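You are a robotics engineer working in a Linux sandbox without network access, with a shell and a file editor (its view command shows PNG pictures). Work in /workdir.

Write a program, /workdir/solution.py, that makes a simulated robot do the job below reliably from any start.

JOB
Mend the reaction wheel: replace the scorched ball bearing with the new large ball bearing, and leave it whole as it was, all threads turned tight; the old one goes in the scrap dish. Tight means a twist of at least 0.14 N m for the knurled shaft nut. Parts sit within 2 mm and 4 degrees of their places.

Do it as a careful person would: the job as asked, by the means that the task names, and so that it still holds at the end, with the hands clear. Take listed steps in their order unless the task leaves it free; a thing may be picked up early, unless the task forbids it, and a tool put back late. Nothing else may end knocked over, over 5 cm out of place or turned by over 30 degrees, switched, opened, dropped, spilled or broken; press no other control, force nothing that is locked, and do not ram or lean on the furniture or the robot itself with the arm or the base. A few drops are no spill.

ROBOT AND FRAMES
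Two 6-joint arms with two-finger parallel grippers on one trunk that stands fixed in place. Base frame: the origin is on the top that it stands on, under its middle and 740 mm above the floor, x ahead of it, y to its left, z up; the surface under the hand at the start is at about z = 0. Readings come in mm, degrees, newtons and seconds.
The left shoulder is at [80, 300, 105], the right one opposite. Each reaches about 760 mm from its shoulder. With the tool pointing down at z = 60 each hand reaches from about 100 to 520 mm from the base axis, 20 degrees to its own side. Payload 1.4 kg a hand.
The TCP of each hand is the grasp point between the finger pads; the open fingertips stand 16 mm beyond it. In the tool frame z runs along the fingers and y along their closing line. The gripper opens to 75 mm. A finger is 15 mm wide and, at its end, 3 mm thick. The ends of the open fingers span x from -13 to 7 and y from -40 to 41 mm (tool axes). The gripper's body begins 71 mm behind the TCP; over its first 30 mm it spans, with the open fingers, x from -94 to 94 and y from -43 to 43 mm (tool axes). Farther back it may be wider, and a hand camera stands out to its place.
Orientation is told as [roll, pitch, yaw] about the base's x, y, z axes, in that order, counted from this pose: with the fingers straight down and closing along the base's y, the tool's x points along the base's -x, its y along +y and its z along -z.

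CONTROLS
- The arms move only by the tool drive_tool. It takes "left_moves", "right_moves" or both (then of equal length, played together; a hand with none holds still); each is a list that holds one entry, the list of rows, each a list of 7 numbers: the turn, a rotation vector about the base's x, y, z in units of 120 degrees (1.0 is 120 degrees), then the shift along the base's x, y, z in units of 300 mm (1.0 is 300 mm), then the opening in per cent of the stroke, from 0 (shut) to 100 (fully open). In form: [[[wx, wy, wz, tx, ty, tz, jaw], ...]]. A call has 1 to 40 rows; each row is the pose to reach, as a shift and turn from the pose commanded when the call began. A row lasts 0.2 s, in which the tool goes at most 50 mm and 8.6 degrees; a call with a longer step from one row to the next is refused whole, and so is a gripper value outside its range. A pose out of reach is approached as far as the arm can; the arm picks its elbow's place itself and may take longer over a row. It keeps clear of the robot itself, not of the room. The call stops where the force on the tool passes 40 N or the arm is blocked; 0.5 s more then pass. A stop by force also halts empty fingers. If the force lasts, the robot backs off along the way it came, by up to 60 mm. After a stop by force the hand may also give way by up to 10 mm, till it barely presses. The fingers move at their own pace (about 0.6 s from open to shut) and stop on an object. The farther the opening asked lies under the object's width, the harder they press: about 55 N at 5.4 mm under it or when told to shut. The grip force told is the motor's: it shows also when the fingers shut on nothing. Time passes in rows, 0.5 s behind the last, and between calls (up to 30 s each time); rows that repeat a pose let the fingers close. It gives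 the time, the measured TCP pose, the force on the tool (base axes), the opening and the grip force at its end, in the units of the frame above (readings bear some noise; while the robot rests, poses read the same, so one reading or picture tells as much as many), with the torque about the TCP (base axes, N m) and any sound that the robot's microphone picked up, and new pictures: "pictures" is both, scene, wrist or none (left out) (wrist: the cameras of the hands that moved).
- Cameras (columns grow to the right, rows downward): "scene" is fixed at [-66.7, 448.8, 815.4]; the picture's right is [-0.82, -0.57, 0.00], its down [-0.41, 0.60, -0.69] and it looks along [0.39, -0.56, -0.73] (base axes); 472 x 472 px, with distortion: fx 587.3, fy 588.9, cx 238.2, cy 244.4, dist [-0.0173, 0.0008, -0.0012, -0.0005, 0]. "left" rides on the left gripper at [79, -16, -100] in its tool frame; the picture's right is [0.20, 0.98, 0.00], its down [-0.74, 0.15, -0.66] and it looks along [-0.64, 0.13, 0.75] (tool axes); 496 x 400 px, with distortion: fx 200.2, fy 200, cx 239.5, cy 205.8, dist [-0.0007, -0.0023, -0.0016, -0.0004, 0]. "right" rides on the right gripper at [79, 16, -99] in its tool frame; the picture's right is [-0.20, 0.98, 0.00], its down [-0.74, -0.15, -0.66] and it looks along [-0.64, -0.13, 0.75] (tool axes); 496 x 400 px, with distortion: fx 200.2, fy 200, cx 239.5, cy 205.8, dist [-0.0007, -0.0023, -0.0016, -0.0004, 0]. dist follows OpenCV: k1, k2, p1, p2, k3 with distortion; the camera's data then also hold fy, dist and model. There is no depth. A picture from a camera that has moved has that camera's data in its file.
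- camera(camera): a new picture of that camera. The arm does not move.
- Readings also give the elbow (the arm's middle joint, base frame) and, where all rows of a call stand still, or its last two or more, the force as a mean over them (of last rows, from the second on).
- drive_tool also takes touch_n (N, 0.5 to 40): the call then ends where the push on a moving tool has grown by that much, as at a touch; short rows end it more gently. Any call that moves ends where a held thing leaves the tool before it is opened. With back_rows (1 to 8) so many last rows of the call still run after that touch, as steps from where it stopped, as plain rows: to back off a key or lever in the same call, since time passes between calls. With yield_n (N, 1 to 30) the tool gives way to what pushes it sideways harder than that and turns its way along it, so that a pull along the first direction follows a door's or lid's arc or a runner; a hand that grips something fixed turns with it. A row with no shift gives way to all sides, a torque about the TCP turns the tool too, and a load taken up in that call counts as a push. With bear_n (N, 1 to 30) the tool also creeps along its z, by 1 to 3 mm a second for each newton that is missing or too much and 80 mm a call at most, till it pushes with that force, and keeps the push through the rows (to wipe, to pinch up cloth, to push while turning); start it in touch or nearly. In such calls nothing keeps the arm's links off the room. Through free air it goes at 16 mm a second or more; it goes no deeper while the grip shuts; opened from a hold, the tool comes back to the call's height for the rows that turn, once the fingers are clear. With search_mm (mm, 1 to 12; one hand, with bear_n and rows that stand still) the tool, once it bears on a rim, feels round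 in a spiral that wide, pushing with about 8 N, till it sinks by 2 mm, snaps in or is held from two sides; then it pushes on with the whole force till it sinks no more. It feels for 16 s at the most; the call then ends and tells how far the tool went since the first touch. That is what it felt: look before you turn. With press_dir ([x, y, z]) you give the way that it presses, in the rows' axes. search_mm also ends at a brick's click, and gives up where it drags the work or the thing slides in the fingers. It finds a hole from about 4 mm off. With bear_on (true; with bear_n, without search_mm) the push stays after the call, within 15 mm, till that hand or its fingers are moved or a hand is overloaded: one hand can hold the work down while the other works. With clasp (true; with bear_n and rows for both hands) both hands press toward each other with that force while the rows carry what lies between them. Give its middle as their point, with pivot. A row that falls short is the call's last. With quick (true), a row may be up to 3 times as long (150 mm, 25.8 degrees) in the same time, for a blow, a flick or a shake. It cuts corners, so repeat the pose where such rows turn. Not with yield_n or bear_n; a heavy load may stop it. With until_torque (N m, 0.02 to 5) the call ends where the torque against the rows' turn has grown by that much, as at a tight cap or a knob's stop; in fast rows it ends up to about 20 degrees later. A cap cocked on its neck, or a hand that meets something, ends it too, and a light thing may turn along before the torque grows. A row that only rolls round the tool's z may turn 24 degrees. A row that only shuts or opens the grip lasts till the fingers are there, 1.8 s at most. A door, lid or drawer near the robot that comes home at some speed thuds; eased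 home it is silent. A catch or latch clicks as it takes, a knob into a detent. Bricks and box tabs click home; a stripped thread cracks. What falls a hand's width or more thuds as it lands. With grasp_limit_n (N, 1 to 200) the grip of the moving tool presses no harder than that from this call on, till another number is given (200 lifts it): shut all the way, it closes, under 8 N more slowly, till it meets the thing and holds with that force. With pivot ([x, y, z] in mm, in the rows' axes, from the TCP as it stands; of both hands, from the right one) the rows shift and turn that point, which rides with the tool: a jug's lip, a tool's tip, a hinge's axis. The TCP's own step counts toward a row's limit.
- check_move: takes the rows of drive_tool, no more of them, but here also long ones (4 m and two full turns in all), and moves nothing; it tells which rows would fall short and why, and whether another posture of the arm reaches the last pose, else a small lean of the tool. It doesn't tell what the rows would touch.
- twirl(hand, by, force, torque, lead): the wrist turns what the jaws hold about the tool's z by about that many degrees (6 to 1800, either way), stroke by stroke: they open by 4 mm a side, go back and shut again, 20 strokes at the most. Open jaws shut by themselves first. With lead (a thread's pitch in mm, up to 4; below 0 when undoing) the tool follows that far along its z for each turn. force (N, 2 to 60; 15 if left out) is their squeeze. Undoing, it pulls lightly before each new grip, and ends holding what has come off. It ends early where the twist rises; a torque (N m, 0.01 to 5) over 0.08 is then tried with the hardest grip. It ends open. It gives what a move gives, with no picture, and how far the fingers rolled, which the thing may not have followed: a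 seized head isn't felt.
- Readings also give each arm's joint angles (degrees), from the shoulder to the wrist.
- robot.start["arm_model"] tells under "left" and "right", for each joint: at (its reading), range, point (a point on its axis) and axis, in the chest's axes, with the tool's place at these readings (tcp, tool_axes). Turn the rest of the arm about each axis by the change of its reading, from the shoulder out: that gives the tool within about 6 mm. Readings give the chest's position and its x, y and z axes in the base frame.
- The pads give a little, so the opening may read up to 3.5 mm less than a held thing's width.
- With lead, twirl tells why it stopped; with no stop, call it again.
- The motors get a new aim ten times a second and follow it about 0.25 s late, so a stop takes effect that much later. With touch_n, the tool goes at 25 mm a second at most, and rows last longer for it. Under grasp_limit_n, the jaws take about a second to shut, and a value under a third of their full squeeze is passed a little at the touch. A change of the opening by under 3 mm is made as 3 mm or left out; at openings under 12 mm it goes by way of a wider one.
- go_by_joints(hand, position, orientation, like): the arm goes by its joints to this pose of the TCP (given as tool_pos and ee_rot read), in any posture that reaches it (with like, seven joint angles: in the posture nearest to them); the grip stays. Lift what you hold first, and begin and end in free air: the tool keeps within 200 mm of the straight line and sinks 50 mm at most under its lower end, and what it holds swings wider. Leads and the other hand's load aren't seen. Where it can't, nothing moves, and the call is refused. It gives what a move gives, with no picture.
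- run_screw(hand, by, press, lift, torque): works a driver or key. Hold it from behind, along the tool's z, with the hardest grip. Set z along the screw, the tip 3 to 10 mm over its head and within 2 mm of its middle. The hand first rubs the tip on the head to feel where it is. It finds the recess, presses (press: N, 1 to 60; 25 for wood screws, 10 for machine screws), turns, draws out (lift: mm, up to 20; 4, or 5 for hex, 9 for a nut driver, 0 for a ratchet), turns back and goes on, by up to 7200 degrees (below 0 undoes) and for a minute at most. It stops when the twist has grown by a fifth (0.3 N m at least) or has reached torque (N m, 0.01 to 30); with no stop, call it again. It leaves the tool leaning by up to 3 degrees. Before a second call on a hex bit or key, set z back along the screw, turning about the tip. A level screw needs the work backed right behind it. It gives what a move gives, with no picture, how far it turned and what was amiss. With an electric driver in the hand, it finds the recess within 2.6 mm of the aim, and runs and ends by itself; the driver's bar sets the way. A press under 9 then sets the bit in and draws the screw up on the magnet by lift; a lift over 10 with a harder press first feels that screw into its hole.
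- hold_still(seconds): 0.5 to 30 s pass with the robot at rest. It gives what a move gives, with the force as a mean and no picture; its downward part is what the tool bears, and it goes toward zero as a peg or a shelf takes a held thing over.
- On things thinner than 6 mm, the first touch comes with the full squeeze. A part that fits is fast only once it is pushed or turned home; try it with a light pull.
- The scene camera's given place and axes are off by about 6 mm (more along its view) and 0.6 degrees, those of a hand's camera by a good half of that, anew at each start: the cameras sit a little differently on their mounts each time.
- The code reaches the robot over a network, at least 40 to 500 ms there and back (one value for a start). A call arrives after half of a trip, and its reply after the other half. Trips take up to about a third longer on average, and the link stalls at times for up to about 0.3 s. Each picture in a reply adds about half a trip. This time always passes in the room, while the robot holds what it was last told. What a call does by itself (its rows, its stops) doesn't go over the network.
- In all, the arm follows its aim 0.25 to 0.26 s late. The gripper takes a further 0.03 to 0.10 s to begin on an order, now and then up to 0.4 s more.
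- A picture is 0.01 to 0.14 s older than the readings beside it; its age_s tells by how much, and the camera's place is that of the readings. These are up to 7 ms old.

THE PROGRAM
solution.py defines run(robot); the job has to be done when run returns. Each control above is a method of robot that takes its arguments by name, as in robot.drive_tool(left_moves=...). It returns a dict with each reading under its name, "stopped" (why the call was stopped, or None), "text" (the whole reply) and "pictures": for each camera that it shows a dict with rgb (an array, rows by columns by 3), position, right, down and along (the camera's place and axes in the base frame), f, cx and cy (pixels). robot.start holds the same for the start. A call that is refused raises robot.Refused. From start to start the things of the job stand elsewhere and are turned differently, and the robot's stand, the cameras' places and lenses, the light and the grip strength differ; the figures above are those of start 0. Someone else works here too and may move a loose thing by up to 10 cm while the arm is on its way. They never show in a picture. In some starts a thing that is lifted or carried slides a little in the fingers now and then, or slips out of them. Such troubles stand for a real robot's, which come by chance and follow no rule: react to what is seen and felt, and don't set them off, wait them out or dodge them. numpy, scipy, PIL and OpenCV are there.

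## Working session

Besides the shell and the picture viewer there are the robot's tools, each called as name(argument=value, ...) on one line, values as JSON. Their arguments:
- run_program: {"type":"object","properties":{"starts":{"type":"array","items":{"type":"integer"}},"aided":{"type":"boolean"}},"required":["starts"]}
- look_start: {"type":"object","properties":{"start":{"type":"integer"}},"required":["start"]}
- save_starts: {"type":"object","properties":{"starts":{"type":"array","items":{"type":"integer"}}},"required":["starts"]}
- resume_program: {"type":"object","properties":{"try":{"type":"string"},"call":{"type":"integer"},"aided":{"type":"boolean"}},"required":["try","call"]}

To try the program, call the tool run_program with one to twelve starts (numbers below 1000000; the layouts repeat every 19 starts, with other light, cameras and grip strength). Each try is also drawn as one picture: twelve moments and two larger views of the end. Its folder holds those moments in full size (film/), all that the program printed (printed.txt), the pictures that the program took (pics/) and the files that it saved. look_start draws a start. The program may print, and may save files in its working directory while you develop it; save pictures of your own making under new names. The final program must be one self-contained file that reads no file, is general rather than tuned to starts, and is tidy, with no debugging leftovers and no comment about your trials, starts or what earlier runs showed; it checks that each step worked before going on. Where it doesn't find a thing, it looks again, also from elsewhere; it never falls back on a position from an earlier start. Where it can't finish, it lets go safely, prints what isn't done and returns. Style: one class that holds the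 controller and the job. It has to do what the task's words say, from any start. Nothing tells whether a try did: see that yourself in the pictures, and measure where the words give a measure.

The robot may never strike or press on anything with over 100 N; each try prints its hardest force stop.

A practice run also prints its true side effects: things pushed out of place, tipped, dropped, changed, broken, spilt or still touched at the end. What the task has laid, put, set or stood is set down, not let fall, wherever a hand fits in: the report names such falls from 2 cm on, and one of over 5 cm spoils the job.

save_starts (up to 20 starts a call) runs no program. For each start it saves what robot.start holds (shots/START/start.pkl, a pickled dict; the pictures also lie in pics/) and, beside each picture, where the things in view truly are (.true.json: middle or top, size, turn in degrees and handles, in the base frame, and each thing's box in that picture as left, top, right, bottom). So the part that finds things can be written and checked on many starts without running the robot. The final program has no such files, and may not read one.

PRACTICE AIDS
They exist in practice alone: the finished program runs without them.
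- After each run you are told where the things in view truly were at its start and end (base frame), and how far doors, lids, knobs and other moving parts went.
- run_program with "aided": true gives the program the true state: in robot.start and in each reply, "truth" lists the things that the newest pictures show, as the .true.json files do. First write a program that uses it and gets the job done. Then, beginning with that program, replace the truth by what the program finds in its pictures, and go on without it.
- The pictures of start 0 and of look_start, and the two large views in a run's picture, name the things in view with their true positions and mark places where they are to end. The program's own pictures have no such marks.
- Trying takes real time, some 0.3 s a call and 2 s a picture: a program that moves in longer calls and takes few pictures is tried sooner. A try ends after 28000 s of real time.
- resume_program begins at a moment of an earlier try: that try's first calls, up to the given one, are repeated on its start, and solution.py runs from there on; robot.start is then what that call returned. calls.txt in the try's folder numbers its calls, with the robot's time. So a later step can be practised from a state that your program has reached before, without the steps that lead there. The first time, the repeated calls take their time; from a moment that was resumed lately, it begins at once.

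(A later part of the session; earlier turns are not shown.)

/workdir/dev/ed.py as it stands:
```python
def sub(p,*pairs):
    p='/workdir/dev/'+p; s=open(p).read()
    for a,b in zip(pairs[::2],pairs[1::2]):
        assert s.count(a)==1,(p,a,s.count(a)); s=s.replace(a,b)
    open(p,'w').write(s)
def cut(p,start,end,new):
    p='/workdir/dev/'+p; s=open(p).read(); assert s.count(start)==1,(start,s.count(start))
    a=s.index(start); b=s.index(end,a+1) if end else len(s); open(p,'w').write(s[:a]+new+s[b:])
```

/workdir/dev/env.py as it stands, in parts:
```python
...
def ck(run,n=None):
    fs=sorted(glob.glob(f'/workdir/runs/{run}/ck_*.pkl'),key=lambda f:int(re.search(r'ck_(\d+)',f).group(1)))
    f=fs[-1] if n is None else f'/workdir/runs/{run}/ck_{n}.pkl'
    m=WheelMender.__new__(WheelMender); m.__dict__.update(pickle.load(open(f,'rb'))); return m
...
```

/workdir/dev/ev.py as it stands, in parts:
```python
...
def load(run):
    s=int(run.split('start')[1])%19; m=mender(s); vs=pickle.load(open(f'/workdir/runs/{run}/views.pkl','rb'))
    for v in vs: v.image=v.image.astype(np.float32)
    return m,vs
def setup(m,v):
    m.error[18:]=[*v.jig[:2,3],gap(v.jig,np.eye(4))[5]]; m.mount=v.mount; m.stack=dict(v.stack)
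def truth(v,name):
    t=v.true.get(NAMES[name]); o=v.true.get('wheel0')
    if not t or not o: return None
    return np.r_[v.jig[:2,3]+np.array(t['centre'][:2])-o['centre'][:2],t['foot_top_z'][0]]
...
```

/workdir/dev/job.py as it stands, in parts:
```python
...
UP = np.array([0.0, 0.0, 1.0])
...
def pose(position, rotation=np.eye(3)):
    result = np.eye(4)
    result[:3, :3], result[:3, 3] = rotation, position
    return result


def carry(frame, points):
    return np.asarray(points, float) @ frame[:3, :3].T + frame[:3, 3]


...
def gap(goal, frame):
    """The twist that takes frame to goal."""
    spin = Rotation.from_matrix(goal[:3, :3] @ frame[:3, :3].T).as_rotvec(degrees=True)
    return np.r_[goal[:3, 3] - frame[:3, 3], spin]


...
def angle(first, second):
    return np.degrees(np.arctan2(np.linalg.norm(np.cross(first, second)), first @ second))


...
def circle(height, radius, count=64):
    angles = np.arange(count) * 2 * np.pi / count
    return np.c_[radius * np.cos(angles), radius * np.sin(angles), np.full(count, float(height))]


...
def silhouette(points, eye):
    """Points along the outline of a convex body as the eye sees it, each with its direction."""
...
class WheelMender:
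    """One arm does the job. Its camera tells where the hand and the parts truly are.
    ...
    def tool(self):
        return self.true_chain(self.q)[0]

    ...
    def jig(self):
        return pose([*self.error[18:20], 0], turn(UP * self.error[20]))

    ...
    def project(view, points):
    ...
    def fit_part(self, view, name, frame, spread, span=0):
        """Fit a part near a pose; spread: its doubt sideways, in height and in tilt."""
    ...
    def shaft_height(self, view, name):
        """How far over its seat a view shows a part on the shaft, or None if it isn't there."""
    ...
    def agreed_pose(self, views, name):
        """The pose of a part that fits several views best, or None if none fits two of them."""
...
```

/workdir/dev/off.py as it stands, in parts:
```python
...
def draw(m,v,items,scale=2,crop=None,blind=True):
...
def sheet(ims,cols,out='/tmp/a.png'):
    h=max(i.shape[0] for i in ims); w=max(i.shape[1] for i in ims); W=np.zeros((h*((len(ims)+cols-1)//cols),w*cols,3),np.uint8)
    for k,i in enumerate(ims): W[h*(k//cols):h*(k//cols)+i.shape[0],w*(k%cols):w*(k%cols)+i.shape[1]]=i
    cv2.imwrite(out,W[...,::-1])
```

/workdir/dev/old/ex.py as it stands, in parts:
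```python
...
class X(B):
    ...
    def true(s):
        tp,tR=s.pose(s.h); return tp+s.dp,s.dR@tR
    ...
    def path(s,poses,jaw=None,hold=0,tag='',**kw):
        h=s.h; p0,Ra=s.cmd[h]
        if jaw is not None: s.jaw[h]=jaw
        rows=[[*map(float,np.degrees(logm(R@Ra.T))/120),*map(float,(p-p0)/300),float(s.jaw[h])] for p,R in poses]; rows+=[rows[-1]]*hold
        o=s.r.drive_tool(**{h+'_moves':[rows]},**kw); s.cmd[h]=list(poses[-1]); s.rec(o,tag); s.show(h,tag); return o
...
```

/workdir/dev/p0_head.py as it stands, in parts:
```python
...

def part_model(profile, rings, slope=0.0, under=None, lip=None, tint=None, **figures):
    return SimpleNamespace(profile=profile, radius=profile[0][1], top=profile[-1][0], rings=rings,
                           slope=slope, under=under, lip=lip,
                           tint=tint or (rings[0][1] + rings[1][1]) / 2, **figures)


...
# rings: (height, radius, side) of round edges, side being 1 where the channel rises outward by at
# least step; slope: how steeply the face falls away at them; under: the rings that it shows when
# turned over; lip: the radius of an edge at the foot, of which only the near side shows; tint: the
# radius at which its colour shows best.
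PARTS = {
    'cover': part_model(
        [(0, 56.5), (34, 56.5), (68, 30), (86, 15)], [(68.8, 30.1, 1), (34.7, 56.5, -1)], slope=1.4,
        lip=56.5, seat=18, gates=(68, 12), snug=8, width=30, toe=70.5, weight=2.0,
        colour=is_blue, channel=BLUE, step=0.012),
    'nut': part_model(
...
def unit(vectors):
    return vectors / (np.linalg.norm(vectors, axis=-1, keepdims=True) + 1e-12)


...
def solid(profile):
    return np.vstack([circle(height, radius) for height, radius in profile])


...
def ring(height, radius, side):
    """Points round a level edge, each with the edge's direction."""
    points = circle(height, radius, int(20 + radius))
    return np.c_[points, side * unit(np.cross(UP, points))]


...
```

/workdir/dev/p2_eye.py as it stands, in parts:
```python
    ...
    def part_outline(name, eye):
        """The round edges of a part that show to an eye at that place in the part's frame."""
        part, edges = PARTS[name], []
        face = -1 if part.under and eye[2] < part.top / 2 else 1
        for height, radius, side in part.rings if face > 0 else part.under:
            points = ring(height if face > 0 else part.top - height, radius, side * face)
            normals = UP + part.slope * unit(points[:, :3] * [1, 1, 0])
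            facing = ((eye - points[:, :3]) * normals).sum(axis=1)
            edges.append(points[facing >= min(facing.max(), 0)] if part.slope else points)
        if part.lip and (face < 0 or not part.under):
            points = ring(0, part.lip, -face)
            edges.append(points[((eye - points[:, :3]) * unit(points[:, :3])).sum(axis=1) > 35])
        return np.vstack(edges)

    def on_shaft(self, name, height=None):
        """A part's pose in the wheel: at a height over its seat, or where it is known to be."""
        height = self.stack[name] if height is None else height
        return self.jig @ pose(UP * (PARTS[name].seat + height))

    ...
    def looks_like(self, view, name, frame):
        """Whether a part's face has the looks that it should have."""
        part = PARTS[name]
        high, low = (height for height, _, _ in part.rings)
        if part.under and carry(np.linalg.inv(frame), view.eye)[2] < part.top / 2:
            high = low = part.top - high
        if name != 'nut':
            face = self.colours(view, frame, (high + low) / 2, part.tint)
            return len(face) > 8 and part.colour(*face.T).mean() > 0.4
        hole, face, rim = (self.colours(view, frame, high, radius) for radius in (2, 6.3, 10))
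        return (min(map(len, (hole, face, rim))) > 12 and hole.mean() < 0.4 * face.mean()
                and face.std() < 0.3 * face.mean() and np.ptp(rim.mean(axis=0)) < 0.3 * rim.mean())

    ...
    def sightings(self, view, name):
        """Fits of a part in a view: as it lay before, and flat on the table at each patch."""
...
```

```bash
cd /workdir/dev; cat p5_back.py; cat mk.py ed.py off.py ev.py env.py; cat /tmp/cov.py
```

```text
    # ---------------------------------------------------------------- on the shaft

    def over_seat(self, name, height=0.0):
        return self.on_shaft(name, height)[:3, 3]

    def load_height(self):
        return self.load_foot()[2] - PARTS[self.held.name].seat

    @staticmethod
    def clear_height(name):
        """How far over its seat a part has to be to pass over the rest of the wheel."""
        return SHAFT_TIP + (12 if name == 'cover' else 8) - PARTS[name].seat

    def shaft_grip(self, name):
        """The grip with the least lean in which the arm can lift a part clear of the wheel."""
        foot = self.over_seat(name, self.clear_height(name) + 10)
        for lean in range(0, 30, 2):
            if self.joints_for(self.hand_for(foot, self.grip_of(name, lean))) is not None:
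                return self.grip_of(name, lean)
        raise RuntimeError('the wheel is out of reach')

    def above_shaft(self, name, grip):
        """Bring the open fingers over a part in the wheel, and look."""
        part = PARTS[name]
        self.jaw = part.width + 16
        height = max(SHAFT_TIP - part.seat, part.top + self.stack.get(name, 0)) - part.toe + 10
        self.travel(self.over_seat(name, height), grip)
        views = []

        def goal_in(view):
            views.append(view)
            return self.reach(self.over_seat(name, height), grip)

        self.align(goal_in, 3.5)
        return views[-1]

    def grip_on_shaft(self, name):
        grip = self.shaft_grip(name)
        self.above_shaft(name, grip)

        def goal_in(view=None):
            return self.hand_for(self.on_shaft(name)[:3, 3], grip)

        self.go(goal_in(), speed=60, pictures='wrist')
        self.align(goal_in, 1.1)
        self.grasp(name, self.on_shaft(name))

    def slide(self, way):
        """Work the held part up (1) off its fit or down (-1) to its seat, harder while it stays."""
        name, height = self.held.name, self.load_height()
        part, force, step = PARTS[name], 0.0, 14.0
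        while way < 0 or height < part.snug:
            target = max(height + way * step, -1)
            goal = self.hand_for(self.over_seat(name, target), self.held.pose)
            unhindered = self.go(goal, push=way * force - part.weight * (way < 0 < force),
                                 speed=45, free=False, may_stop=force > 20)
            before, height = height, self.load_height()
            if height < part.snug:
                self.stack[name] = max(height, 0)
            if way * (height - before) > 4.5:
                step = 12
            elif force > 30 or not unhindered:
                break
            elif force and name not in self.stack:
                raise RuntimeError('the %s does not go on the shaft' % name)
            else:
                force, step = force + 6.7, 4
        else:
            return True
        self.go(self.hand_for(self.over_seat(name, height), self.held.pose), free=False)
        return False

    def pull_off(self, name):
        self.grip_on_shaft(name)
        if not self.slide(1):
            raise RuntimeError('the %s does not come off' % name)
        del self.stack[name]
        if name == 'flywheel':
            self.stack.pop('small bearing', None)
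        self.go(self.reach(self.over_seat(name, self.clear_height(name)), self.held.pose), speed=70,
                free=False)

    def take(self, name):
        """Get a part into the hand from wherever it is."""
        if self.held:
            return
        if name not in self.stack:
            self.fetch(name)
        elif name == 'nut':
            self.unscrew_nut()
        else:
            self.pull_off(name)

    def park(self, name):
        """Get a part out of the wheel and onto the table."""
        if (self.held or name in self.stack
                or self.on_jig(self.locate(name)[:3, 3], PARTS[name].radius)):
            self.take(name)
            self.set_down()

    def check_shaft(self, view, name):
        """Note whether a view shows a part on the shaft, and tell whether it is home."""
        height = self.shaft_height(view, name)
        self.stack.pop(name, None)
        if height is not None:
            self.stack[name] = max(height, 0)
        return height is not None and height < HOME

    def press_on(self, name):
        """Put a part on the shaft and push it home, until it is seen there."""
        part = PARTS[name]
        if name in self.stack:
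            self.grip_on_shaft(name)
        else:
            self.take(name)
            self.travel(self.over_seat(name, self.clear_height(name)), self.held.pose)
            for gate in part.gates:
                def goal_in(view):
                    self.gauge(view, (0.8, 0.8, 0.8))
                    return self.reach(self.over_seat(name, gate), self.held.pose)

                if gate != part.gates[0]:
                    self.go(self.reach(self.over_seat(name, gate), self.held.pose), speed=50,
                            pictures='wrist')
                self.align(goal_in, 0.9 if gate == part.gates[-1] else 1.6, 2.5)
        self.slide(-1)
        self.release()
        if not self.check_shaft(self.above_shaft(name, self.shaft_grip(name)), name):
            raise RuntimeError('the %s is not home' % name)
        self.stack[name] = 0.0

    def see_to(self, name):
        """Fit a part that should have come back with another one, unless it is seen at home."""
        if self.held or not self.check_shaft(self.above_shaft(name, self.shaft_grip(name)), name):
            self.press_on(name)

    # ---------------------------------------------------------------- the nut

    def grip_nut(self, yaw, squeeze):
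        """Open the fingers, roll them to yaw round the nut, measure its height and shut them."""
        grip, self.held = self.grip_of('nut'), None

        def goal_in(view=None):
            height = view and self.nut_height(view, self.stack['nut'])
            if height is not None:
                self.stack['nut'] = height
            return self.hand_for(self.on_shaft('nut')[:3, 3] + UP * 0.5, grip, yaw)

        self.go(goal_in(), jaw=44, spin=110, quick=True, pictures='wrist')
        self.align(goal_in, 1.3, 1.2, 3)
        self.grasp('nut', self.on_shaft('nut'), squeeze)

    def roll_nut(self, height, yaw, spin=110, **options):
        goal = self.hand_for(self.over_seat('nut', height), self.held.pose, yaw)
        return self.go(goal, spin=spin, quick=True, free=False, **options)

    def unscrew_nut(self):
        """Undo the nut stroke by stroke, until a light pull takes it off."""
        self.above_shaft('nut', self.grip_of('nut'))
        for _ in range(18):
            self.grip_nut(-STROKE, 200)
            self.stack['nut'] += PITCH * STROKE / 180
            height = self.stack['nut']
            self.roll_nut(height, STROKE)
            if height > PARTS['nut'].snug - 0.7:
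                before = self.load_height()
                self.roll_nut(height + 2, STROKE, push=6)
                if self.load_height() > before + 3.2:
                    del self.stack['nut']
                    self.roll_nut(22, STROKE)
                    self.roll_nut(22, 0)
                    return
                self.roll_nut(height, STROKE)
        raise RuntimeError('the nut does not come off')

    def start_nut(self):
        """Set the held nut on the shaft's tip, trying until its hole slips over it."""
        nut = PARTS['nut']

        def centre(view, height):
            hole = self.nut_hole(view, pose(np.r_[self.load_foot()[:2], height]))
            if hole is not None:
                foot = hole - nut.top * (view.tool @ self.held.pose)[:3, 2]
                self.held.pose[:3, 3] = carry(np.linalg.inv(view.tool), foot)

        def goal_in(view):
            centre(view, self.load_foot()[2])
            return self.hand_for(self.over_seat('nut', nut.gates[0]), self.held.pose)

        self.travel(self.over_seat('nut', 18), self.held.pose)
        for _ in range(7):
            self.align(goal_in, 0.7, 1.8)
            self.roll_nut(nut.snug - 1, 0, speed=20, push=-2.5, pictures='wrist')
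            view = self.look()
            height = self.nut_height(view, nut.snug)
            if (height is not None and height < nut.snug + 1.6
                    and self.load_foot()[2] < SHAFT_TIP):
                centre(view, nut.seat + height)
                self.stack['nut'] = height
                return
            centre(view, SHAFT_TIP + 0.2)
            self.roll_nut(nut.gates[0] + 1, 0, pictures='wrist')
        raise RuntimeError('the nut does not go on the shaft')

    def meets_seat(self, swing):
        """Turn the nut on slowly by at most that angle; tell whether its seat stopped the hand."""
        yaw = max(self.yaw_of(self.held.pose) - swing, -STROKE)
        return not self.roll_nut(self.stack['nut'], yaw, min(swing / 2, 30), until_torque=TIGHT,
                                 may_stop=True)

    def screw_on(self, name):
        """Run the nut down until its seat has stopped the hand twice, and see it there."""
        if name not in self.stack:
            self.take(name)
            self.start_nut()
        else:
            self.above_shaft(name, self.grip_of(name))
        lead = PITCH * STROKE / 180
        for count in range(20):
            if not self.held:
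                self.grip_nut(STROKE, NUT_SQUEEZE)
            height = max(self.stack[name], 0)
            if count >= 5 and height > PARTS[name].snug - 1:
                self.release(16)
                self.park(name)
                self.forget(name)
                raise RuntimeError('the nut does not take the thread')
            self.stack[name] = max(height - lead, 0)
            if height > lead + 0.6:
                self.roll_nut(height - lead, -STROKE,
                              push=-2.5 * (height > PARTS[name].snug - 1.2))
            elif self.meets_seat(360 * height / PITCH + 110) and self.meets_seat(20):
                self.release(16)
                height = self.nut_height(self.look(), 0)
                if height is not None and height < 0.6:
                    self.rise(30)
                    return
            self.held = None
        raise RuntimeError('the nut does not get tight')
"""python3 dev/mk.py [resume=RUN:CALL] [stop=NAME] [extra=FILE] [final]"""
import sys; sys.path.insert(0,'/workdir/dev')
import build
a=dict(x.split('=') if '=' in x else (x,1) for x in sys.argv[1:]); src=build.source()
if 'final' not in a:
    r=a.get('resume'); r=r and (r.split(':')[0],int(r.split(':')[1]))
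    if 'attempts' in a: src+='\nATTEMPTS=%s\n'%a['attempts']
    src+='\n\nextra=None\n'+(open(a['extra']).read() if 'extra' in a else '')+f"\nimport sys; sys.path.insert(0,'/workdir/dev')\nimport dbg\nrun=dbg.make(globals(),{r!r},{a.get('stop')!r},extra,{eval('dict('+a['drop'].replace(':','=')+')') if 'drop' in a else None!r})\n"
open('/workdir/solution.py','w').write(src); compile(src,'s','exec')
def sub(p,*pairs):
    p='/workdir/dev/'+p; s=open(p).read()
    for a,b in zip(pairs[::2],pairs[1::2]):
        assert s.count(a)==1,(p,a,s.count(a)); s=s.replace(a,b)
    open(p,'w').write(s)
def cut(p,start,end,new):
    p='/workdir/dev/'+p; s=open(p).read(); assert s.count(start)==1,(start,s.count(start))
    a=s.index(start); b=s.index(end,a+1) if end else len(s); open(p,'w').write(s[:a]+new+s[b:])
import sys,pickle,types,copy; sys.path.insert(0,'/workdir/dev')
import build; open('/workdir/dev/job.py','w').write(build.source())
from job import *
np.set_printoptions(precision=2,suppress=True,linewidth=200)
def mender(s=0):
    st=pickle.load(open(f'/workdir/shots/{s}/start.pkl','rb'))
    return WheelMender(types.SimpleNamespace(start=st,Refused=ValueError))
def feed(m,o):
    m.now.update(o); m.now['pictures']=dict(o['pictures']); m.read_joints(); return m.snap()
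def draw(m,v,items,scale=2,crop=None,blind=True):
    im=(np.clip(v.image*.6,0,1)**(1/2.2)*255).astype(np.uint8)
    if blind: im[(v.blind>0)&(cv2.erode(v.blind,np.ones((3,3)))==0)]=(0,200,200)
    im=cv2.resize(im,None,fx=scale,fy=scale,interpolation=cv2.INTER_CUBIC)
    for T,o in items:
        P,u,n=m.trace(v,T,o if callable(o) else (lambda e:m.part_outline(o,e)))
        for a,b in zip(u,n):
            a=(a+.5)*scale-.5; cv2.line(im,tuple(a.round().astype(int).tolist()),tuple((a+4*b).round().astype(int).tolist()),(0,255,0),1); cv2.circle(im,tuple(a.round().astype(int).tolist()),1,(255,0,0),-1)
    if crop is not None:
        c,h=crop; c=((m.project(v,c)+.5)*scale).astype(int); im=np.pad(im,((h,h),(h,h),(0,0)))[max(c[1],0):max(c[1],0)+2*h,max(c[0],0):max(c[0],0)+2*h]
    return im[::-1,::-1]
def sheet(ims,cols,out='/tmp/a.png'):
    h=max(i.shape[0] for i in ims); w=max(i.shape[1] for i in ims); W=np.zeros((h*((len(ims)+cols-1)//cols),w*cols,3),np.uint8)
    for k,i in enumerate(ims): W[h*(k//cols):h*(k//cols)+i.shape[0],w*(k%cols):w*(k%cols)+i.shape[1]]=i
    cv2.imwrite(out,W[...,::-1])
"""detector evaluation on saved views: python3 dev/ev.py RUN... """
import sys,time; sys.path.insert(0,'/workdir/dev')
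from off import *
NAMES={'cover':'wheel cover','nut':'knurled shaft nut','flywheel':'flywheel','small bearing':'small ball bearing','old bearing':'scorched ball bearing','new bearing':'large ball bearing','dish':'scrap dish'}
def load(run):
    s=int(run.split('start')[1])%19; m=mender(s); vs=pickle.load(open(f'/workdir/runs/{run}/views.pkl','rb'))
    for v in vs: v.image=v.image.astype(np.float32)
    return m,vs
def setup(m,v):
    m.error[18:]=[*v.jig[:2,3],gap(v.jig,np.eye(4))[5]]; m.mount=v.mount; m.stack=dict(v.stack)
def truth(v,name):
    t=v.true.get(NAMES[name]); o=v.true.get('wheel0')
    if not t or not o: return None
    return np.r_[v.jig[:2,3]+np.array(t['centre'][:2])-o['centre'][:2],t['foot_top_z'][0]]
if __name__=='__main__':
  for run in sys.argv[1:]:
    m,vs=load(run); print(run,len(vs),list(vs[-1].true))
    for k,v in enumerate(vs):
        setup(m,v)
        out=[]
        for name in ['cover','nut','flywheel','small bearing','old bearing','new bearing']:
            t=truth(v,name)
            for f in m.sightings(v,name):
                e=np.linalg.norm(f.pose[:2,3]-t[:2]) if t is not None else 999
                if f.good or e<20: out.append(f"{name[:7]}:{'T' if e<20 else 'F!'}{'' if e<20 else np.round(f.pose[:2,3]-v.jig[:2,3])} {f.count}/{f.share:.2f} d{np.linalg.norm(f.pose[:3,3]-v.eye):.0f} z{f.pose[2,3]:.0f}")
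        print(k,v.n,' | '.join(out))
import sys,glob,re; sys.path.insert(0,'/workdir/dev')
from off import *
def ck(run,n=None):
    fs=sorted(glob.glob(f'/workdir/runs/{run}/ck_*.pkl'),key=lambda f:int(re.search(r'ck_(\d+)',f).group(1)))
    f=fs[-1] if n is None else f'/workdir/runs/{run}/ck_{n}.pkl'
    m=WheelMender.__new__(WheelMender); m.__dict__.update(pickle.load(open(f,'rb'))); return m
if __name__=='__main__':
    m=ck('031_start29')
    for yaw in (0,45,90):
        for lean in (-35,-20,0,12,25,35,45,55):
            ok=[d for d in range(60,760,10) if m.joints_for(m.hand_for(m.around(-40,d,0),m.grip_of('new bearing',lean),yaw)) is not None]
            ok2=[d for d in range(60,760,10) if m.joints_for(m.hand_for(m.around(-40,d,45),m.grip_of('new bearing',lean),yaw)) is not None]
            print('yaw',yaw,'lean',lean,ok[:1],ok[-1:],'raised',ok2[:1],ok2[-1:])
    for run,rel in (('031_start29',(154,-151)),('031_start27',(-149,-307)),('031_start37',(-144,16))):
        m=ck(run); p=m.jig[:3,3]+[*rel,10]; ob=m.obstacles(); pts=m.hand_points(75)
        print(run,'dist',np.linalg.norm(p[:2]-m.column).round())
        for yaw in (-60,0,60):
            for h in (35,95):
                for lean in (38,12,-15):
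                    g=m.hand_for(p+UP*h,pose(UP*16,leaning(lean)),yaw); c=m.clearances(g,pts,ob)
                    print('  ',yaw,h,lean,'clear',c.min().round(),ob[c.argmin()].round(),'joints',m.joints_for(g) is not None)
import sys; sys.path.insert(0,'/workdir/dev')
from ev import *
import glob, multiprocessing as mp
cv2.setNumThreads(1)
A=WheelMender.part_outline
BODY_=np.vstack([circle(h,r,40) for h,r in [(0,56.5),(34.7,56.5),(68.8,30.1)]])
def sil(eye): return silhouette(BODY_,eye)*[1,1,1,-1,-1,-1]
def top(eye):
    e=A('cover',eye); return e[e[:,2]>60]
V={'A':A,'B':lambda n,e:sil(e),'C':lambda n,e:np.vstack([sil(e),top(e)]),'D':lambda n,e:np.vstack([sil(e),A(n,e)])}
def job(run):
    m,vs=load(run); R=[]; rng=np.random.default_rng(0)
    for v in vs:
        setup(m,v); t=truth(v,'cover'); tr=v.true.get('wheel cover')
        if v.held and v.held.name=='cover': kind='held'; T=v.tool@v.held.pose
        elif 'cover' in v.stack and v.stack['cover']<1: kind='wheel'; T=v.jig@pose(UP*18)
        elif t is not None and abs(t[2])<1 and tr['tilt']<2: kind='table'; T=pose(t)
        else: continue
        c=carry(T,UP*40); p=m.project(v,c); d=np.linalg.norm(c-v.eye)
        if (c-v.eye)@v.camera[:3,2]<60 or not(100<p[0]<400 and 40<p[1]<260) or d>300: continue
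        S=nudge(T,np.r_[rng.normal(0,1,3),rng.normal(0,1,2),0]); row={}
        for k,fn in V.items():
            WheelMender.part_outline=staticmethod(fn)
            f=m.fit_part(v,'cover',S,(2,2,2),4); row[k]=[f.count,f.share,*gap(f.pose,T)[:5],*np.sqrt(np.diag(f.doubt))[:5]]
        R.append((run,v.n,kind,row))
    return R
runs=[p.split('/')[3] for a in sys.argv[1:] for p in sorted(glob.glob(f'/workdir/runs/{a}*/views.pkl'))]
with mp.Pool(2) as P: R=sum(P.map(job,runs),[])
pickle.dump(R,open('/tmp/cov.pkl','wb'))
for kind in ('wheel','table','held'):
    for k in V:
        a=np.array([r[3][k] for r in R if r[2]==kind])
        print(kind,k,len(a),'count',np.percentile(a[:,0],[2,50]),'share',np.percentile(a[:,1],[0,2,10,50]),'mean',a[:,2:7].mean(0),'sd',a[:,2:7].std(0),'doubt',np.median(a[:,7:],0))
```

```bash
cd /workdir; cp -r dev/p*.py dev/bak8/../ 2>/dev/null; mkdir -p dev/bak9; cp dev/p[0-9]*.py dev/bak9/; time python3 /tmp/cov.py 053 050_start11; nproc
```

```text
wheel A 102 count [44.02 58.  ] share [0.42 0.43 0.48 0.64] mean [ 0.44 -0.34  0.23 -0.2  -0.5 ] sd [0.36 0.35 0.88 0.49 0.48] doubt [0.11 0.1  0.19 0.13 0.13]
wheel B 102 count [76.06 97.5 ] share [0.57 0.61 0.63 0.71] mean [ 0.03 -0.15  1.03  0.25  0.38] sd [0.2  0.34 0.62 0.68 0.73] doubt [0.07 0.07 0.11 0.21 0.22]
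wheel C 102 count [ 85.04 108.5 ] share [0.41 0.51 0.55 0.66] mean [ 0.08 -0.17  0.88  0.15  0.15] sd [0.28 0.39 0.65 0.92 1.03] doubt [0.05 0.06 0.12 0.09 0.08]
wheel D 102 count [120.06 149.5 ] share [0.51 0.53 0.56 0.64] mean [ 0.3  -0.29  0.73 -0.21 -0.43] sd [0.23 0.31 0.74 0.49 0.36] doubt [0.05 0.05 0.1  0.08 0.08]
table A 205 count [22. 53.] share [0.17 0.3  0.37 0.52] mean [-2.16 -0.14  2.44  0.47 -0.82] sd [1.32 1.82 1.37 1.29 1.51] doubt [0.15 0.14 0.22 0.22 0.21]
table B 205 count [60.08 92.  ] share [0.46 0.53 0.58 0.73] mean [-2.08 -0.25  2.81  0.1  -0.38] sd [1.55 1.73 1.37 0.88 0.97] doubt [0.12 0.1  0.15 0.26 0.27]
table C 205 count [62.08 96.  ] share [0.36 0.43 0.48 0.61] mean [-2.13 -0.19  2.71  0.29 -0.24] sd [1.55 1.77 1.45 0.83 0.9 ] doubt [0.09 0.09 0.14 0.18 0.18]
table D 205 count [ 80.24 140.  ] share [0.38 0.44 0.5  0.62] mean [-2.03 -0.19  2.69  0.34 -0.8 ] sd [1.42 1.76 1.42 0.95 0.88] doubt [0.08 0.08 0.11 0.15 0.16]
held A 95 count [31.52 48.  ] share [0.24 0.37 0.48 0.56] mean [ 0.13 -0.16  0.01 -0.03 -0.16] sd [0.81 0.72 1.12 0.58 0.5 ] doubt [0.13 0.1  0.15 0.13 0.13]
held B 95 count [71.76 86.  ] share [0.55 0.59 0.63 0.69] mean [ 0.61 -0.23  0.17  0.1  -0.58] sd [0.75 0.53 1.53 0.59 0.89] doubt [0.07 0.07 0.12 0.2  0.21]
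held C 95 count [79. 94.] share [0.51 0.52 0.54 0.61] mean [ 0.57 -0.26  0.02  0.01 -0.38] sd [0.74 0.54 1.56 0.51 0.48] doubt [0.05 0.06 0.11 0.1  0.08]
held D 95 count [113.76 128.  ] share [0.53 0.54 0.56 0.61] mean [ 0.57 -0.25  0.01  0.01 -0.56] sd [0.74 0.55 1.56 0.6  0.55] doubt [0.05 0.05 0.09 0.1  0.08]
2
real	0m13.416s
user	0m20.408s
sys	0m4.243s
```

```bash
cd /workdir; cat dev/dbg.py; ls runs/053_start135 runs/053_start131 | head -80
```

```text
"""development wrapper: logging, checkpoints, resuming"""
import sys,pickle,types,os,traceback,copy,json
import numpy as np
np.set_printoptions(precision=2,suppress=True,linewidth=220)
def f(a,n=1): return '['+' '.join(f'{x:.{n}f}' for x in np.ravel(a))+']'
NAMES={'cover':'wheel cover','nut':'knurled shaft nut','flywheel':'flywheel','small bearing':'small ball bearing','old bearing':'scorched ball bearing','new bearing':'large ball bearing','dish':'scrap dish'}
def make(G,resume=None,stop=None,extra=None,DROP=None):
    W=G['WheelMender']; gap=G['gap']
    class Dev(W):
        N=[0]
        n=property(lambda s:s.N[0])
        def __init__(s,robot):
            s.views=[]; s.true={}
            if resume:
                s.__dict__.update(pickle.load(open(f'/workdir/runs/{resume[0]}/ck_{resume[1]}.pkl','rb'))); s.robot=robot; s.now['pictures']={}; s.map_wall(); s.__dict__.pop('n',0); s.N[0]=resume[1]; s.main_column=s.column
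            else: W.__init__(s,robot); s.note_true(robot.start)
        def note_true(s,o):
            for t in o.get('truth',[]) or []:
                if 'centre' in t and 'foot_top_z' in t: s.true[t['name']]=t
        opening=False; dropped=0; rng=None
        def drive(s,aims,*a,**k):
            h=s.held
            if DROP and h and h.name not in s.stack and s.jaw==0 and s.dropped<DROP.get('max',4):
                if s.rng is None: s.rng=np.random.default_rng(int(abs(s.robot.start['left_tool_pos'][2])*1000+abs(s.robot.start['right_tool_pos'][0])*10+s.robot.start['pictures']['scene']['rgb'].sum()%9973 if 'scene' in s.robot.start.get('pictures',{}) else 0)+DROP.get('salt',0))
                if not hasattr(h,'fuse'): h.fuse=int(s.rng.integers(2,DROP.get('rows',36))) if s.rng.random()<DROP.get(h.name.split()[0],0) else 10**9
                if h.fuse<min(len(aims),38):
                    s.opening=True; s.dropped+=1; h.fuse,n=10**9,h.fuse
                    k.pop('pictures',None)
                    try: W.drive(s,(aims+aims[-1:]*2)[:n+2],*a,**k)
                    finally: s.opening=False
                    print('## drop',h.name,'at',f(s.rel(s.tool@h.pose),0),'call',s.n)
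                    s.call('hold_still',seconds=0.5)
                    return W.drive(s,[s.aim]*4)
                h.fuse-=len(aims)
            return W.drive(s,aims,*a,**k)
        def inspect(s,name,point):
            n=s.n; r=W.inspect(s,name,point); t=s.true.get(NAMES[name]); o=s.true.get('wheel0'); T=s.places.get(name)
            est='-' if T is None else f(G['carry'](T,[0,0,G['PARTS'][name].top/2])-s.jig[:3,3],0)+' tilt %.0f'%G['angle'](T[:3,2],G['UP'])
            print('## inspect',name,f'{n}-{s.n}','at',f((point-s.jig[:3,3])[:2],0),'est',est,'true',t and o and f(np.array(t['centre'])-[*o['centre'][:2],0],0)+' tilt %.0f'%t['tilt']); return r
        def hold_for(s,name,T):
            y,g=W.hold_for(s,name,T); print(('## ' if abs(s.lean_in(g))>1 else '   ')+'hold',name,'yaw %.0f lean %.0f'%(y,s.lean_in(g))); return y,g
        def draw_out(s,name,T):
            print('## draw out',name,s.n); W.draw_out(s,name,T); s.truths()
        def call(s,control,**k):
            if s.opening and control=='drive_tool':
                for row in k[s.hand+'_moves'][0][-2:]: row[6]=(G['PARTS'][s.held.name].width+5)/.75
            o=W.call(s,control,**k); s.N[0]+=1; s.note_true(o)
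            ex=[l for l in o['text'].split('\n') if not l.startswith(('left_','right_','clock','chest','left joints','right joints','truth','{','picture','every row','left hand would','right hand would'))and l.strip()]
            ex=[l[:160] for l in ex if 'png' not in l]
            if ex or o['stopped']: print('   !!',s.n,o['stopped'],ex)
            return o
        def rel(s,T): return (np.linalg.inv(s.jig)@T)[:3,3]
        def go(s,*goals,**k):
            mot=lambda T:s.solve(T,s.q,s.chain)[0]
            a0=mot(s.aim); m0=mot(s.read_pose(s.hand)); q0=s.q; t0=s.now['clock']; b0,l0=s.bias.copy(),s.lag.copy()
            r=W.go(s,*goals,**k); o=s.now
            open('joints.txt','a').write(json.dumps(dict(n=s.n,dt=o['clock']-t0,a0=list(a0),m0=list(m0),a1=list(mot(s.aim)),m1=list(mot(s.read_pose(s.hand))),want=list(s.solve(goals[-1],s.q)[0]),q0=list(q0),q1=list(s.q),free=k.get('free',True),force=s.force[2],bias=list(b0),lag=list(l0),ok=bool(r)))+'\n')
            print(f" {s.n} t{o['clock']:.0f} go",f(s.rel(goals[-1])),'miss',f(gap(goals[-1],s.tool)),'F',f(o[s.hand+'_contact_force']),'Tz %.2f w %.1f'%(o[s.hand+'_ft_torque'][2],s.width),{a:b for a,b in k.items() if a in('push','jaw')} or '')
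            return r
        def set_jaw(s,w,**k):
            T=s.tool; r=W.set_jaw(s,w,**k); print(f" {s.n} jaw",w,'->',s.width,s.now[s.hand+'_grip_force'],'moved',f(gap(s.tool,T))); return r
        def register(s,v,*a):
            T=np.linalg.inv(s.jig)@s.true_chain(v.q)[0]; r=W.register(s,v,*a)
            print('     reg',r,f(gap(np.linalg.inv(s.jig)@v.tool,T),2) if r else '')
            d=copy.copy(v); d.image=v.image.astype(np.float16); d.held=copy.deepcopy(v.held); d.jig=s.jig; d.n=s.n; d.mount=s.mount.copy(); d.true=copy.deepcopy(s.true); d.stack=dict(s.stack); s.views.append(d)
            return r
        def fit_part(s,v,name,T,*a,**k):
            r=W.fit_part(s,v,name,T,*a,**k); z=r.pose[:3,2]
            if a[0]==(5,6,10): return r
            print('     fit',name,r.count,'%.2f'%r.share,'at',f(s.rel(r.pose),2),'tilt',f(np.degrees(z[:2])),'moved',f(gap(r.pose,T)[:5]),'sd',f(np.sqrt(np.diag(r.doubt))[:5],2)); return r
        def nut_height(s,v,g):
            r=W.nut_height(s,v,g); print('     nut height',r and round(r,2),'guess %.2f'%g); return r
        def shaft_height(s,v,n):
            r=W.shaft_height(s,v,n); print('     shaft height',n,r and round(r,2)); return r
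        def see_dish(s,v):
            r=W.see_dish(s,v); print('     dish',r and (r.count,round(r.share,2),f(s.rel(r.pose)),round(gap(r.pose,np.eye(4))[5]))); return r
        def recover(s,n):
            s.check('recover'); W.recover(s,n); s.check('recovered')
        def truths(s):
            o=s.true.get('wheel0') or s.true.get('wheel cover')
            if o:
                s.true.setdefault('wheel0',o)
                print('   TRUTH',' | '.join(f"{n[:9]} {f(np.array(t['centre'][:2])-o['centre'][:2],0)} z{t['foot_top_z'][0]:.0f} tilt{t['tilt']}" for n,t in s.true.items() if n[:4] not in('leaf','whee','meta','wris') or n=='wheel cover'))
        def check(s,name):
            d={k:v for k,v in s.__dict__.items() if k not in('robot','views')}; d['now']={k:v for k,v in s.now.items() if k!='pictures'}
            pickle.dump(d,open(f'ck_{s.n}.pkl','wb')); print(f"== {name}: checkpoint {s.n} t={s.now['clock']:.0f} bias",f(s.bias,2),'lag',f(s.lag,2),'err',f(s.error[:6]),'jig',f(s.error[18:]),{k:f(s.rel(v)[:2],0) for k,v in s.places.items()}); s.truths()
        def steps(s):
            out=[]; on=not resume; 
            def wrap(i,name,fn):
                def g():
                    s.stage=i; s.check(name); fn()
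                return name,g
            for i,(name,fn) in enumerate(W.steps(s)):
                if name==stop: break
                if not resume or i>=s.stage: out.append(wrap(i,name,fn))
            s.last_stage=i+(name!=stop)
            return out
    def run(robot):
        out=sys.stdout; sys.stdout=open('log.txt','w')
        try: run2(robot)
        finally:
            sys.stdout.close(); sys.stdout=out; L=open('log.txt').read().split('\n')
            keep=[]
            for i,l in enumerate(L):
                if l.startswith(('Trying','Stopped','The ','Traceback','##')) or 'Error' in l: keep.append(l[:200])
                if l.startswith('== recover:') and not DROP: keep+=[l[:36]]
            print('\n'.join(keep[:40]+[l[:260] for l in L[-2:-1]]))
    def run2(robot):
        m=Dev(robot)
        try:
            if extra is None or not getattr(extra,'only',0): m.work(); m.stage=m.last_stage
            if extra: m.check('extra'); extra(m)
            m.check('end')
        except Exception: traceback.print_exc(file=sys.stdout); m.check('failed')
        finally: pickle.dump(m.views,open('views.pkl','wb'))
    return run
runs/053_start131:
calls.txt
ck_0.pkl
ck_16.pkl
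ck_271.pkl
ck_273.pkl
ck_432.pkl
ck_434.pkl
ck_593.pkl
ck_595.pkl
ck_6.pkl
ck_61.pkl
ck_75.pkl
ck_756.pkl
ck_86.pkl
ck_89.pkl
film
film.png
joints.txt
log.txt
pics
printed.txt
solution.py
views.pkl

runs/053_start135:
calls.txt
ck_0.pkl
ck_120.pkl
ck_123.pkl
ck_13.pkl
ck_16.pkl
ck_25.pkl
ck_253.pkl
ck_256.pkl
ck_28.pkl
ck_377.pkl
ck_6.pkl
film
film.png
joints.txt
log.txt
pics
printed.txt
solution.py
views.pkl
```

```bash
cd /workdir; cat > /tmp/cov2.py <<'EOF'
import sys; sys.path.insert(0,'/workdir/dev')
from ev import *
import glob, multiprocessing as mp
cv2.setNumThreads(1)
A=WheelMender.part_outline
def S(prof):
    B=np.vstack([circle(h,r,64) for h,r in prof])
    return lambda n,e: silhouette(B,e)*[1,1,1,-1,-1,-1]
V={'A':A,'B':S([(0,56.5),(34.7,56.5),(68.8,30.1)]),'B2':S([(0,56.5),(35.5,56.5),(69.5,30.1)]),'B3':S([(0,56.8),(35,56.8),(69,30.5)]),'B4':S([(0,57),(35,57),(69,30)]),'B5':S([(0,57),(34,57),(68,30)])}
def job(run):
    m,vs=load(run); R=[]
    for v in vs:
        setup(m,v)
        if v.held or not('cover' in v.stack and v.stack['cover']<0.01): continue
        T=v.jig@pose(UP*18)
        c=carry(T,UP*40); p=m.project(v,c); d=np.linalg.norm(c-v.eye)
        if np.linalg.norm((v.tool[:3,3]-c)[:2])>25: continue
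        row={}
        for k,fn in V.items():
            WheelMender.part_outline=staticmethod(fn)
            h=m.shaft_height(v,'cover')
            f=m.fit_part(v,'cover',T,(2,2,2),4); row[k]=[np.nan if h is None else h,f.count,f.share,*gap(f.pose,T)[:5]]
        R.append((run,v.n,row))
    return R
runs=[p.split('/')[3] for a in sys.argv[1:] for p in sorted(glob.glob(f'/workdir/runs/{a}*/views.pkl'))]
with mp.Pool(2) as P: R=sum(P.map(job,runs),[])
for k in V:
    a=np.array([r[2][k] for r in R])
    print(k,len(a),'nan',np.isnan(a[:,0]).sum(),'height',np.nanpercentile(a[:,0],[0,5,50,95,100]),'share',np.percentile(a[:,2],[0,2,10,50]),'mean',a[:,3:].mean(0),'sd',a[:,3:].std(0))
EOF
time python3 /tmp/cov2.py 053 050 04; ls runs/*/views.pkl | wc -l
```

```text
A 152 nan 0 height [-0.93 -0.62  0.25  1.59  2.34] share [0.45 0.49 0.54 0.68] mean [ 0.31 -0.37  0.32 -0.22 -0.38] sd [0.17 0.4  0.59 0.42 0.37]
B 152 nan 0 height [-0.61 -0.04  0.8   1.6   1.94] share [0.59 0.61 0.66 0.75] mean [ 0.13 -0.27  0.8   0.12  0.17] sd [0.13 0.36 0.5  0.39 0.52]
B2 152 nan 0 height [-1.46 -0.84  0.04  0.85  1.1 ] share [0.61 0.61 0.67 0.75] mean [ 0.22 -0.35  0.01  0.07  0.14] sd [0.12 0.36 0.52 0.42 0.48]
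B3 152 nan 0 height [-1.97 -1.11 -0.26  0.57  0.96] share [0.6  0.61 0.66 0.75] mean [ 0.55 -0.56 -0.31  0.11  0.16] sd [0.15 0.44 0.56 0.39 0.5 ]
B4 152 nan 0 height [-2.62 -1.49 -0.36  0.6   1.01] share [0.49 0.61 0.63 0.71] mean [ 0.71 -0.66 -0.55  0.34  0.45] sd [0.18 0.49 0.65 0.48 0.62]
B5 152 nan 0 height [-1.57 -0.39  0.67  1.66  2.08] share [0.55 0.58 0.61 0.69] mean [ 0.58 -0.55  0.46  0.41  0.52] sd [0.17 0.48 0.64 0.56 0.72]
132
real	0m19.298s
user	0m27.826s
sys	0m6.281s
```

```bash
cd /workdir/dev; python3 - <<'EOF'
from ed import *
sub('p0_head.py',
'''def part_model(profile, rings, slope=0.0, under=None, lip=None, tint=None, **figures):
    return SimpleNamespace(profile=profile, radius=profile[0][1], top=profile[-1][0], rings=rings,
                           slope=slope, under=under, lip=lip,
''','''def part_model(profile, rings, hull=0, under=None, lip=None, tint=None, **figures):
    return SimpleNamespace(profile=profile, radius=profile[0][1], top=profile[-1][0], rings=rings,
                           hull=profile[:hull], under=under, lip=lip,
''',
'''# least step; slope: how steeply the face falls away at them; under: the rings that it shows when
# turned over; lip: the radius of an edge at the foot, of which only the near side shows; tint: the
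# radius at which its colour shows best.
''','''# least step; hull: so much of the profile makes a silhouette that is fitted instead; under: the
# rings that it shows when turned over; lip: the radius of an edge at the foot, of which only the
# near side shows then; tint: the radius at which its colour shows best.
''',
'''        [(0, 56.5), (34, 56.5), (68, 30), (86, 15)], [(68.8, 30.1, 1), (34.7, 56.5, -1)], slope=1.4,
        lip=56.5, seat=18, gates=(68, 12), snug=8, width=30, toe=70.5, weight=2.0,
''','''        [(0, 56.5), (35.5, 56.5), (69.5, 30.1), (86, 15)], [(69.5, 30.1, 1), (35.5, 56.5, -1)],
        hull=3, seat=18, gates=(68, 12), snug=8, width=30, toe=70.5, weight=2.0,
''')
cut('p2_eye.py','''        """The round edges of a part that show''','    def on_shaft',
'''        """The edges of a part that show to an eye at that place in the part's frame."""
        part = PARTS[name]
        if part.hull:
            return silhouette(solid(part.hull), eye) * [1, 1, 1, -1, -1, -1]
        face = -1 if part.under and eye[2] < part.top / 2 else 1
        edges = [ring(height if face > 0 else part.top - height, radius, side * face)
                 for height, radius, side in (part.rings if face > 0 else part.under)]
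        if part.lip and face < 0:
            points = ring(0, part.lip, 1)
            edges.append(points[((eye - points[:, :3]) * unit(points[:, :3])).sum(axis=1) > 35])
        return np.vstack(edges)

''')
sub('p2_eye.py','hole.mean() < 0.4 * face.mean()','hole.mean() < 0.55 * face.mean()')
EOF
grep -n "slope" p*.py | grep -v "p1_\|p2_"; grep -n "\.slope" p*.py
grep -n "Trying\|##\|==\|Stopped" ../runs/053_start135/log.txt | cut -c1-220 | head -50
cat > /tmp/cov3.py <<'EOF'
import sys; sys.path.insert(0,'/workdir/dev')
from ev import *
import glob, multiprocessing as mp
cv2.setNumThreads(1)
name=sys.argv[1]
def job(run):
    m,vs=load(run); R=[]
    for v in vs[::2]:
        setup(m,v); m.places={}; t=truth(v,name)
        if t is None: continue
        if v.held and v.held.name==name: continue
        for f in m.sightings(v,name):
            e=np.linalg.norm(f.pose[:2,3]-t[:2])
            R.append((run,v.n,e,f.count,f.share,np.round(f.pose[:3,3]-v.jig[:3,3]),np.round(t-v.jig[:3,3])))
    return R
runs=[p.split('/')[3] for a in sys.argv[2:] for p in sorted(glob.glob(f'/workdir/runs/{a}*/views.pkl'))]
with mp.Pool(2) as P: R=sum(P.map(job,runs),[])
print(len(R),'true',sum(r[2]<20 for r in R))
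for r in R:
    if r[2]>=20: print(r)
EOF
cd ..; time python3 /tmp/cov3.py cover 053 | head -40
```

```text
1:== find the things: checkpoint 0 t=0 bias [0.00 0.00 0.00 0.00 0.00 0.00] lag [0.45 0.70 0.60 0.30 0.50 0.65] err [0.0 0.0 0.0 0.0 0.0 0.0] jig [0.0 0.0 0.0] {}
21:== take the cover off: checkpoint 6 t=13 bias [-0.07 -0.10 -0.09 0.03 0.24 0.26] lag [0.50 0.51 0.65 0.43 0.45 0.44] err [0.3 0.2 -0.9 -2.1 -0.7 2.2] jig [231.3 26.2 0.0] {'dish': '[49 -291]', 'new bearing': '[-84 -17
33:Trying again, as the cover slipped out of the fingers.
34:== recover: checkpoint 13 t=28 bias [0.12 -0.02 -0.10 0.13 -0.07 0.11] lag [0.40 0.55 0.57 0.39 0.44 0.36] err [0.1 0.1 -0.6 -2.3 -1.1 1.8] jig [230.9 25.3 -0.3] {'dish': '[51 -290]', 'new bearing': '[-82 -171]'}
42:== recovered: checkpoint 16 t=31 bias [0.12 -0.05 -0.04 0.04 -0.07 0.07] lag [0.39 0.53 0.60 0.43 0.44 0.39] err [0.1 0.1 -0.7 -2.3 -1.0 1.8] jig [231.0 25.5 -0.3] {'dish': '[51 -290]', 'new bearing': '[-83 -171]'}
51:## drop cover at [21 53 98] call 23
52:Trying again, as the cover slipped out of the fingers.
53:== recover: checkpoint 25 t=43 bias [0.10 -0.21 -0.01 -0.09 -0.06 0.03] lag [0.41 0.63 0.62 0.51 0.43 0.41] err [0.1 0.1 -0.6 -2.4 -1.0 1.8] jig [231.1 25.4 -0.2] {'dish': '[51 -290]', 'new bearing': '[-83 -171]'}
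61:== recovered: checkpoint 28 t=46 bias [0.08 -0.19 0.16 -0.16 -0.03 -0.07] lag [0.40 0.64 0.53 0.55 0.41 0.46] err [0.1 0.1 -0.6 -2.4 -1.0 1.8] jig [231.3 25.4 -0.2] {'dish': '[50 -290]', 'new bearing': '[-83 -171]'}
75:## inspect cover 28-40 at [21 54] est - true [16 -5 66] tilt 17
86:## inspect cover 44-50 at [24 -8] est - true [16 -5 66] tilt 17
125:## inspect cover 82-88 at [151 56] est - true [16 -5 66] tilt 17
158:Trying again, as the cover was not found.
159:== recover: checkpoint 120 t=200 bias [-0.13 -0.07 0.25 -0.06 -0.12 0.05] lag [0.44 0.46 0.41 0.41 0.44 0.57] err [0.1 0.3 -0.7 -2.3 -1.4 1.8] jig [229.3 24.7 -0.4] {'dish': '[53 -289]', 'new bearing': '[-81 -170]'}
167:== recovered: checkpoint 123 t=208 bias [-0.14 -0.09 0.12 -0.12 -0.08 0.07] lag [0.43 0.45 0.48 0.38 0.42 0.56] err [0.1 0.3 -0.7 -2.3 -1.4 1.8] jig [229.3 24.7 -0.4] {'dish': '[53 -289]', 'new bearing': '[-81 -170]'
187:## inspect cover 130-136 at [42 46] est - true [16 -5 66] tilt 17
196:## inspect cover 138-144 at [26 -9] est [16 -5 66] tilt 18 true [16 -5 66] tilt 17
197:## hold cover yaw -79 lean -10
236:## inspect cover 161-167 at [105 -114] est - true [126 -123 43] tilt 0
247:## inspect cover 171-177 at [121 -120] est - true [126 -123 43] tilt 0
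270:## inspect cover 193-199 at [81 -74] est - true [126 -123 43] tilt 0
289:## inspect cover 211-217 at [147 69] est - true [126 -123 43] tilt 0
326:Trying again, as the cover was not found.
327:== recover: checkpoint 253 t=426 bias [-0.14 0.15 -0.07 -0.03 0.01 -0.06] lag [0.41 0.40 0.31 0.36 0.53 0.54] err [-0.1 0.4 -0.7 -2.3 -1.3 1.7] jig [230.2 25.1 -0.3] {'dish': '[52 -290]', 'new bearing': '[-82 -171]'}
335:== recovered: checkpoint 256 t=433 bias [-0.04 0.13 -0.14 -0.09 0.10 -0.05] lag [0.47 0.39 0.35 0.33 0.48 0.54] err [-0.1 0.4 -0.7 -2.3 -1.3 1.7] jig [230.2 25.1 -0.3] {'dish': '[52 -290]', 'new bearing': '[-82 -171]
355:## inspect cover 263-269 at [123 -123] est [126 -124 43] tilt 1 true [126 -123 43] tilt 0
391:## inspect cover 283-289 at [125 -135] est - true [145 -141 43] tilt 0
402:## inspect cover 293-299 at [143 -138] est - true [145 -141 43] tilt 0
415:## inspect cover 299-311 at [142 65] est - true [145 -141 43] tilt 0
480:Stopped, as the cover was not found. Not done: take the cover off, take the nut off, take the flywheel off, scrap the old bearing, fit the new bearing, fit the flywheel, fit the small bearing, tighten the nut, fit th
483:== end: checkpoint 377 t=623 bias [-0.21 0.11 -0.37 0.18 -0.14 -0.28] lag [0.39 0.56 0.42 0.41 0.42 0.45] err [-0.1 0.4 -0.7 -2.4 -1.3 1.7] jig [230.4 25.1 -0.2] {'dish': '[51 -290]', 'new bearing': '[-82 -171]'}
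190 true 185
('053_start128', 64, np.float64(492.4835322046017), 39, np.float64(0.5571428571428572), array([ 195., -214.,   -2.]), array([ 59., 259.,   0.]))
('053_start128', 102, np.float64(456.2834740173493), 36, np.float64(0.43902439024390244), array([ 216., -169.,    3.]), array([ 59., 259.,   0.]))
('053_start129', 10, np.float64(361.30813621070746), 36, np.float64(0.5142857142857142), array([361.,  -9.,  -0.]), array([-0.,  0., 18.]))
('053_start131', 89, np.float64(541.7340897575169), 41, np.float64(0.5857142857142857), array([ 242., -266.,   -4.]), array([-51., 189.,   0.]))
('053_start131', 101, np.float64(529.4043502991558), 36, np.float64(0.6), array([ 228., -261.,   -3.]), array([-51., 189.,   0.]))
real	0m17.049s
user	0m25.298s
sys	0m6.022s
```

```bash
cd /workdir; cat > /tmp/cov4.py <<'EOF'
import sys; sys.path.insert(0,'/workdir/dev')
from ev import *
ims=[]
for run,n in (('053_start128',64),('053_start129',10),('053_start131',89),('053_start135',163)):
    m,vs=load(run); v=next(v for v in vs if v.n==n); setup(m,v)
    fs=m.sightings(v,'cover'); print([(f.count,f.share) for f in fs])
    ims.append(draw(m,v,[(f.pose,'cover') for f in fs],scale=1.5))
sheet(ims,2)
m,vs=load('053_start135')
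from env import ck
w=ck('053_start135',28).wall
for a,b in ((28,40),(44,50),(130,136),(161,167),(171,177),(283,289),(293,299)):
    V=[v for v in vs if a<v.n<=b][-3:]; setup(m,V[-1]); m.wall=w; m.places={}
    T=m.agreed_pose(V,'cover')
    print(a,b,len(V),None if T is None else (carry(T,UP*43)-m.jig[:3,3],angle(T[:3,2],UP)),V[-1].true['wheel cover']['centre']-m.jig[:3,3],V[-1].true['wheel cover']['tilt'])
EOF
python3 /tmp/cov4.py
```

```text
[(39, np.float64(0.5571428571428572))]
[(36, np.float64(0.5142857142857142))]
[(41, np.float64(0.5857142857142857))]
[(82, np.float64(0.5616438356164384))]
28 40 3 (array([15.81, -5.06, 66.  ]), np.float64(16.70497748772485)) [ 4.41 -0.29 66.  ] 17
44 50 3 (array([16.3 , -5.21, 66.09]), np.float64(17.223355164303047)) [ 4.29 -0.33 66.  ] 17
130 136 3 (array([13.69, -4.96, 66.4 ]), np.float64(17.33208321899657)) [25.14 -7.92 66.  ] 17
161 167 3 (array([ 123.83, -124.42,   45.29]), np.float64(0.9795513713953488)) [ 116.68 -117.72   43.  ] 0
171 177 3 (array([ 124.02, -124.11,   45.  ]), np.float64(0.7600792196648105)) [ 116.67 -117.73   43.  ] 0
283 289 3 (array([ 143.66, -142.72,   45.06]), np.float64(0.6527692924348925)) [ 134.83 -136.1    43.  ] 0
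293 299 3 (array([ 143.99, -142.7 ,   44.6 ]), np.float64(1.1904808494647114)) [ 134.83 -136.09   43.  ] 0
```

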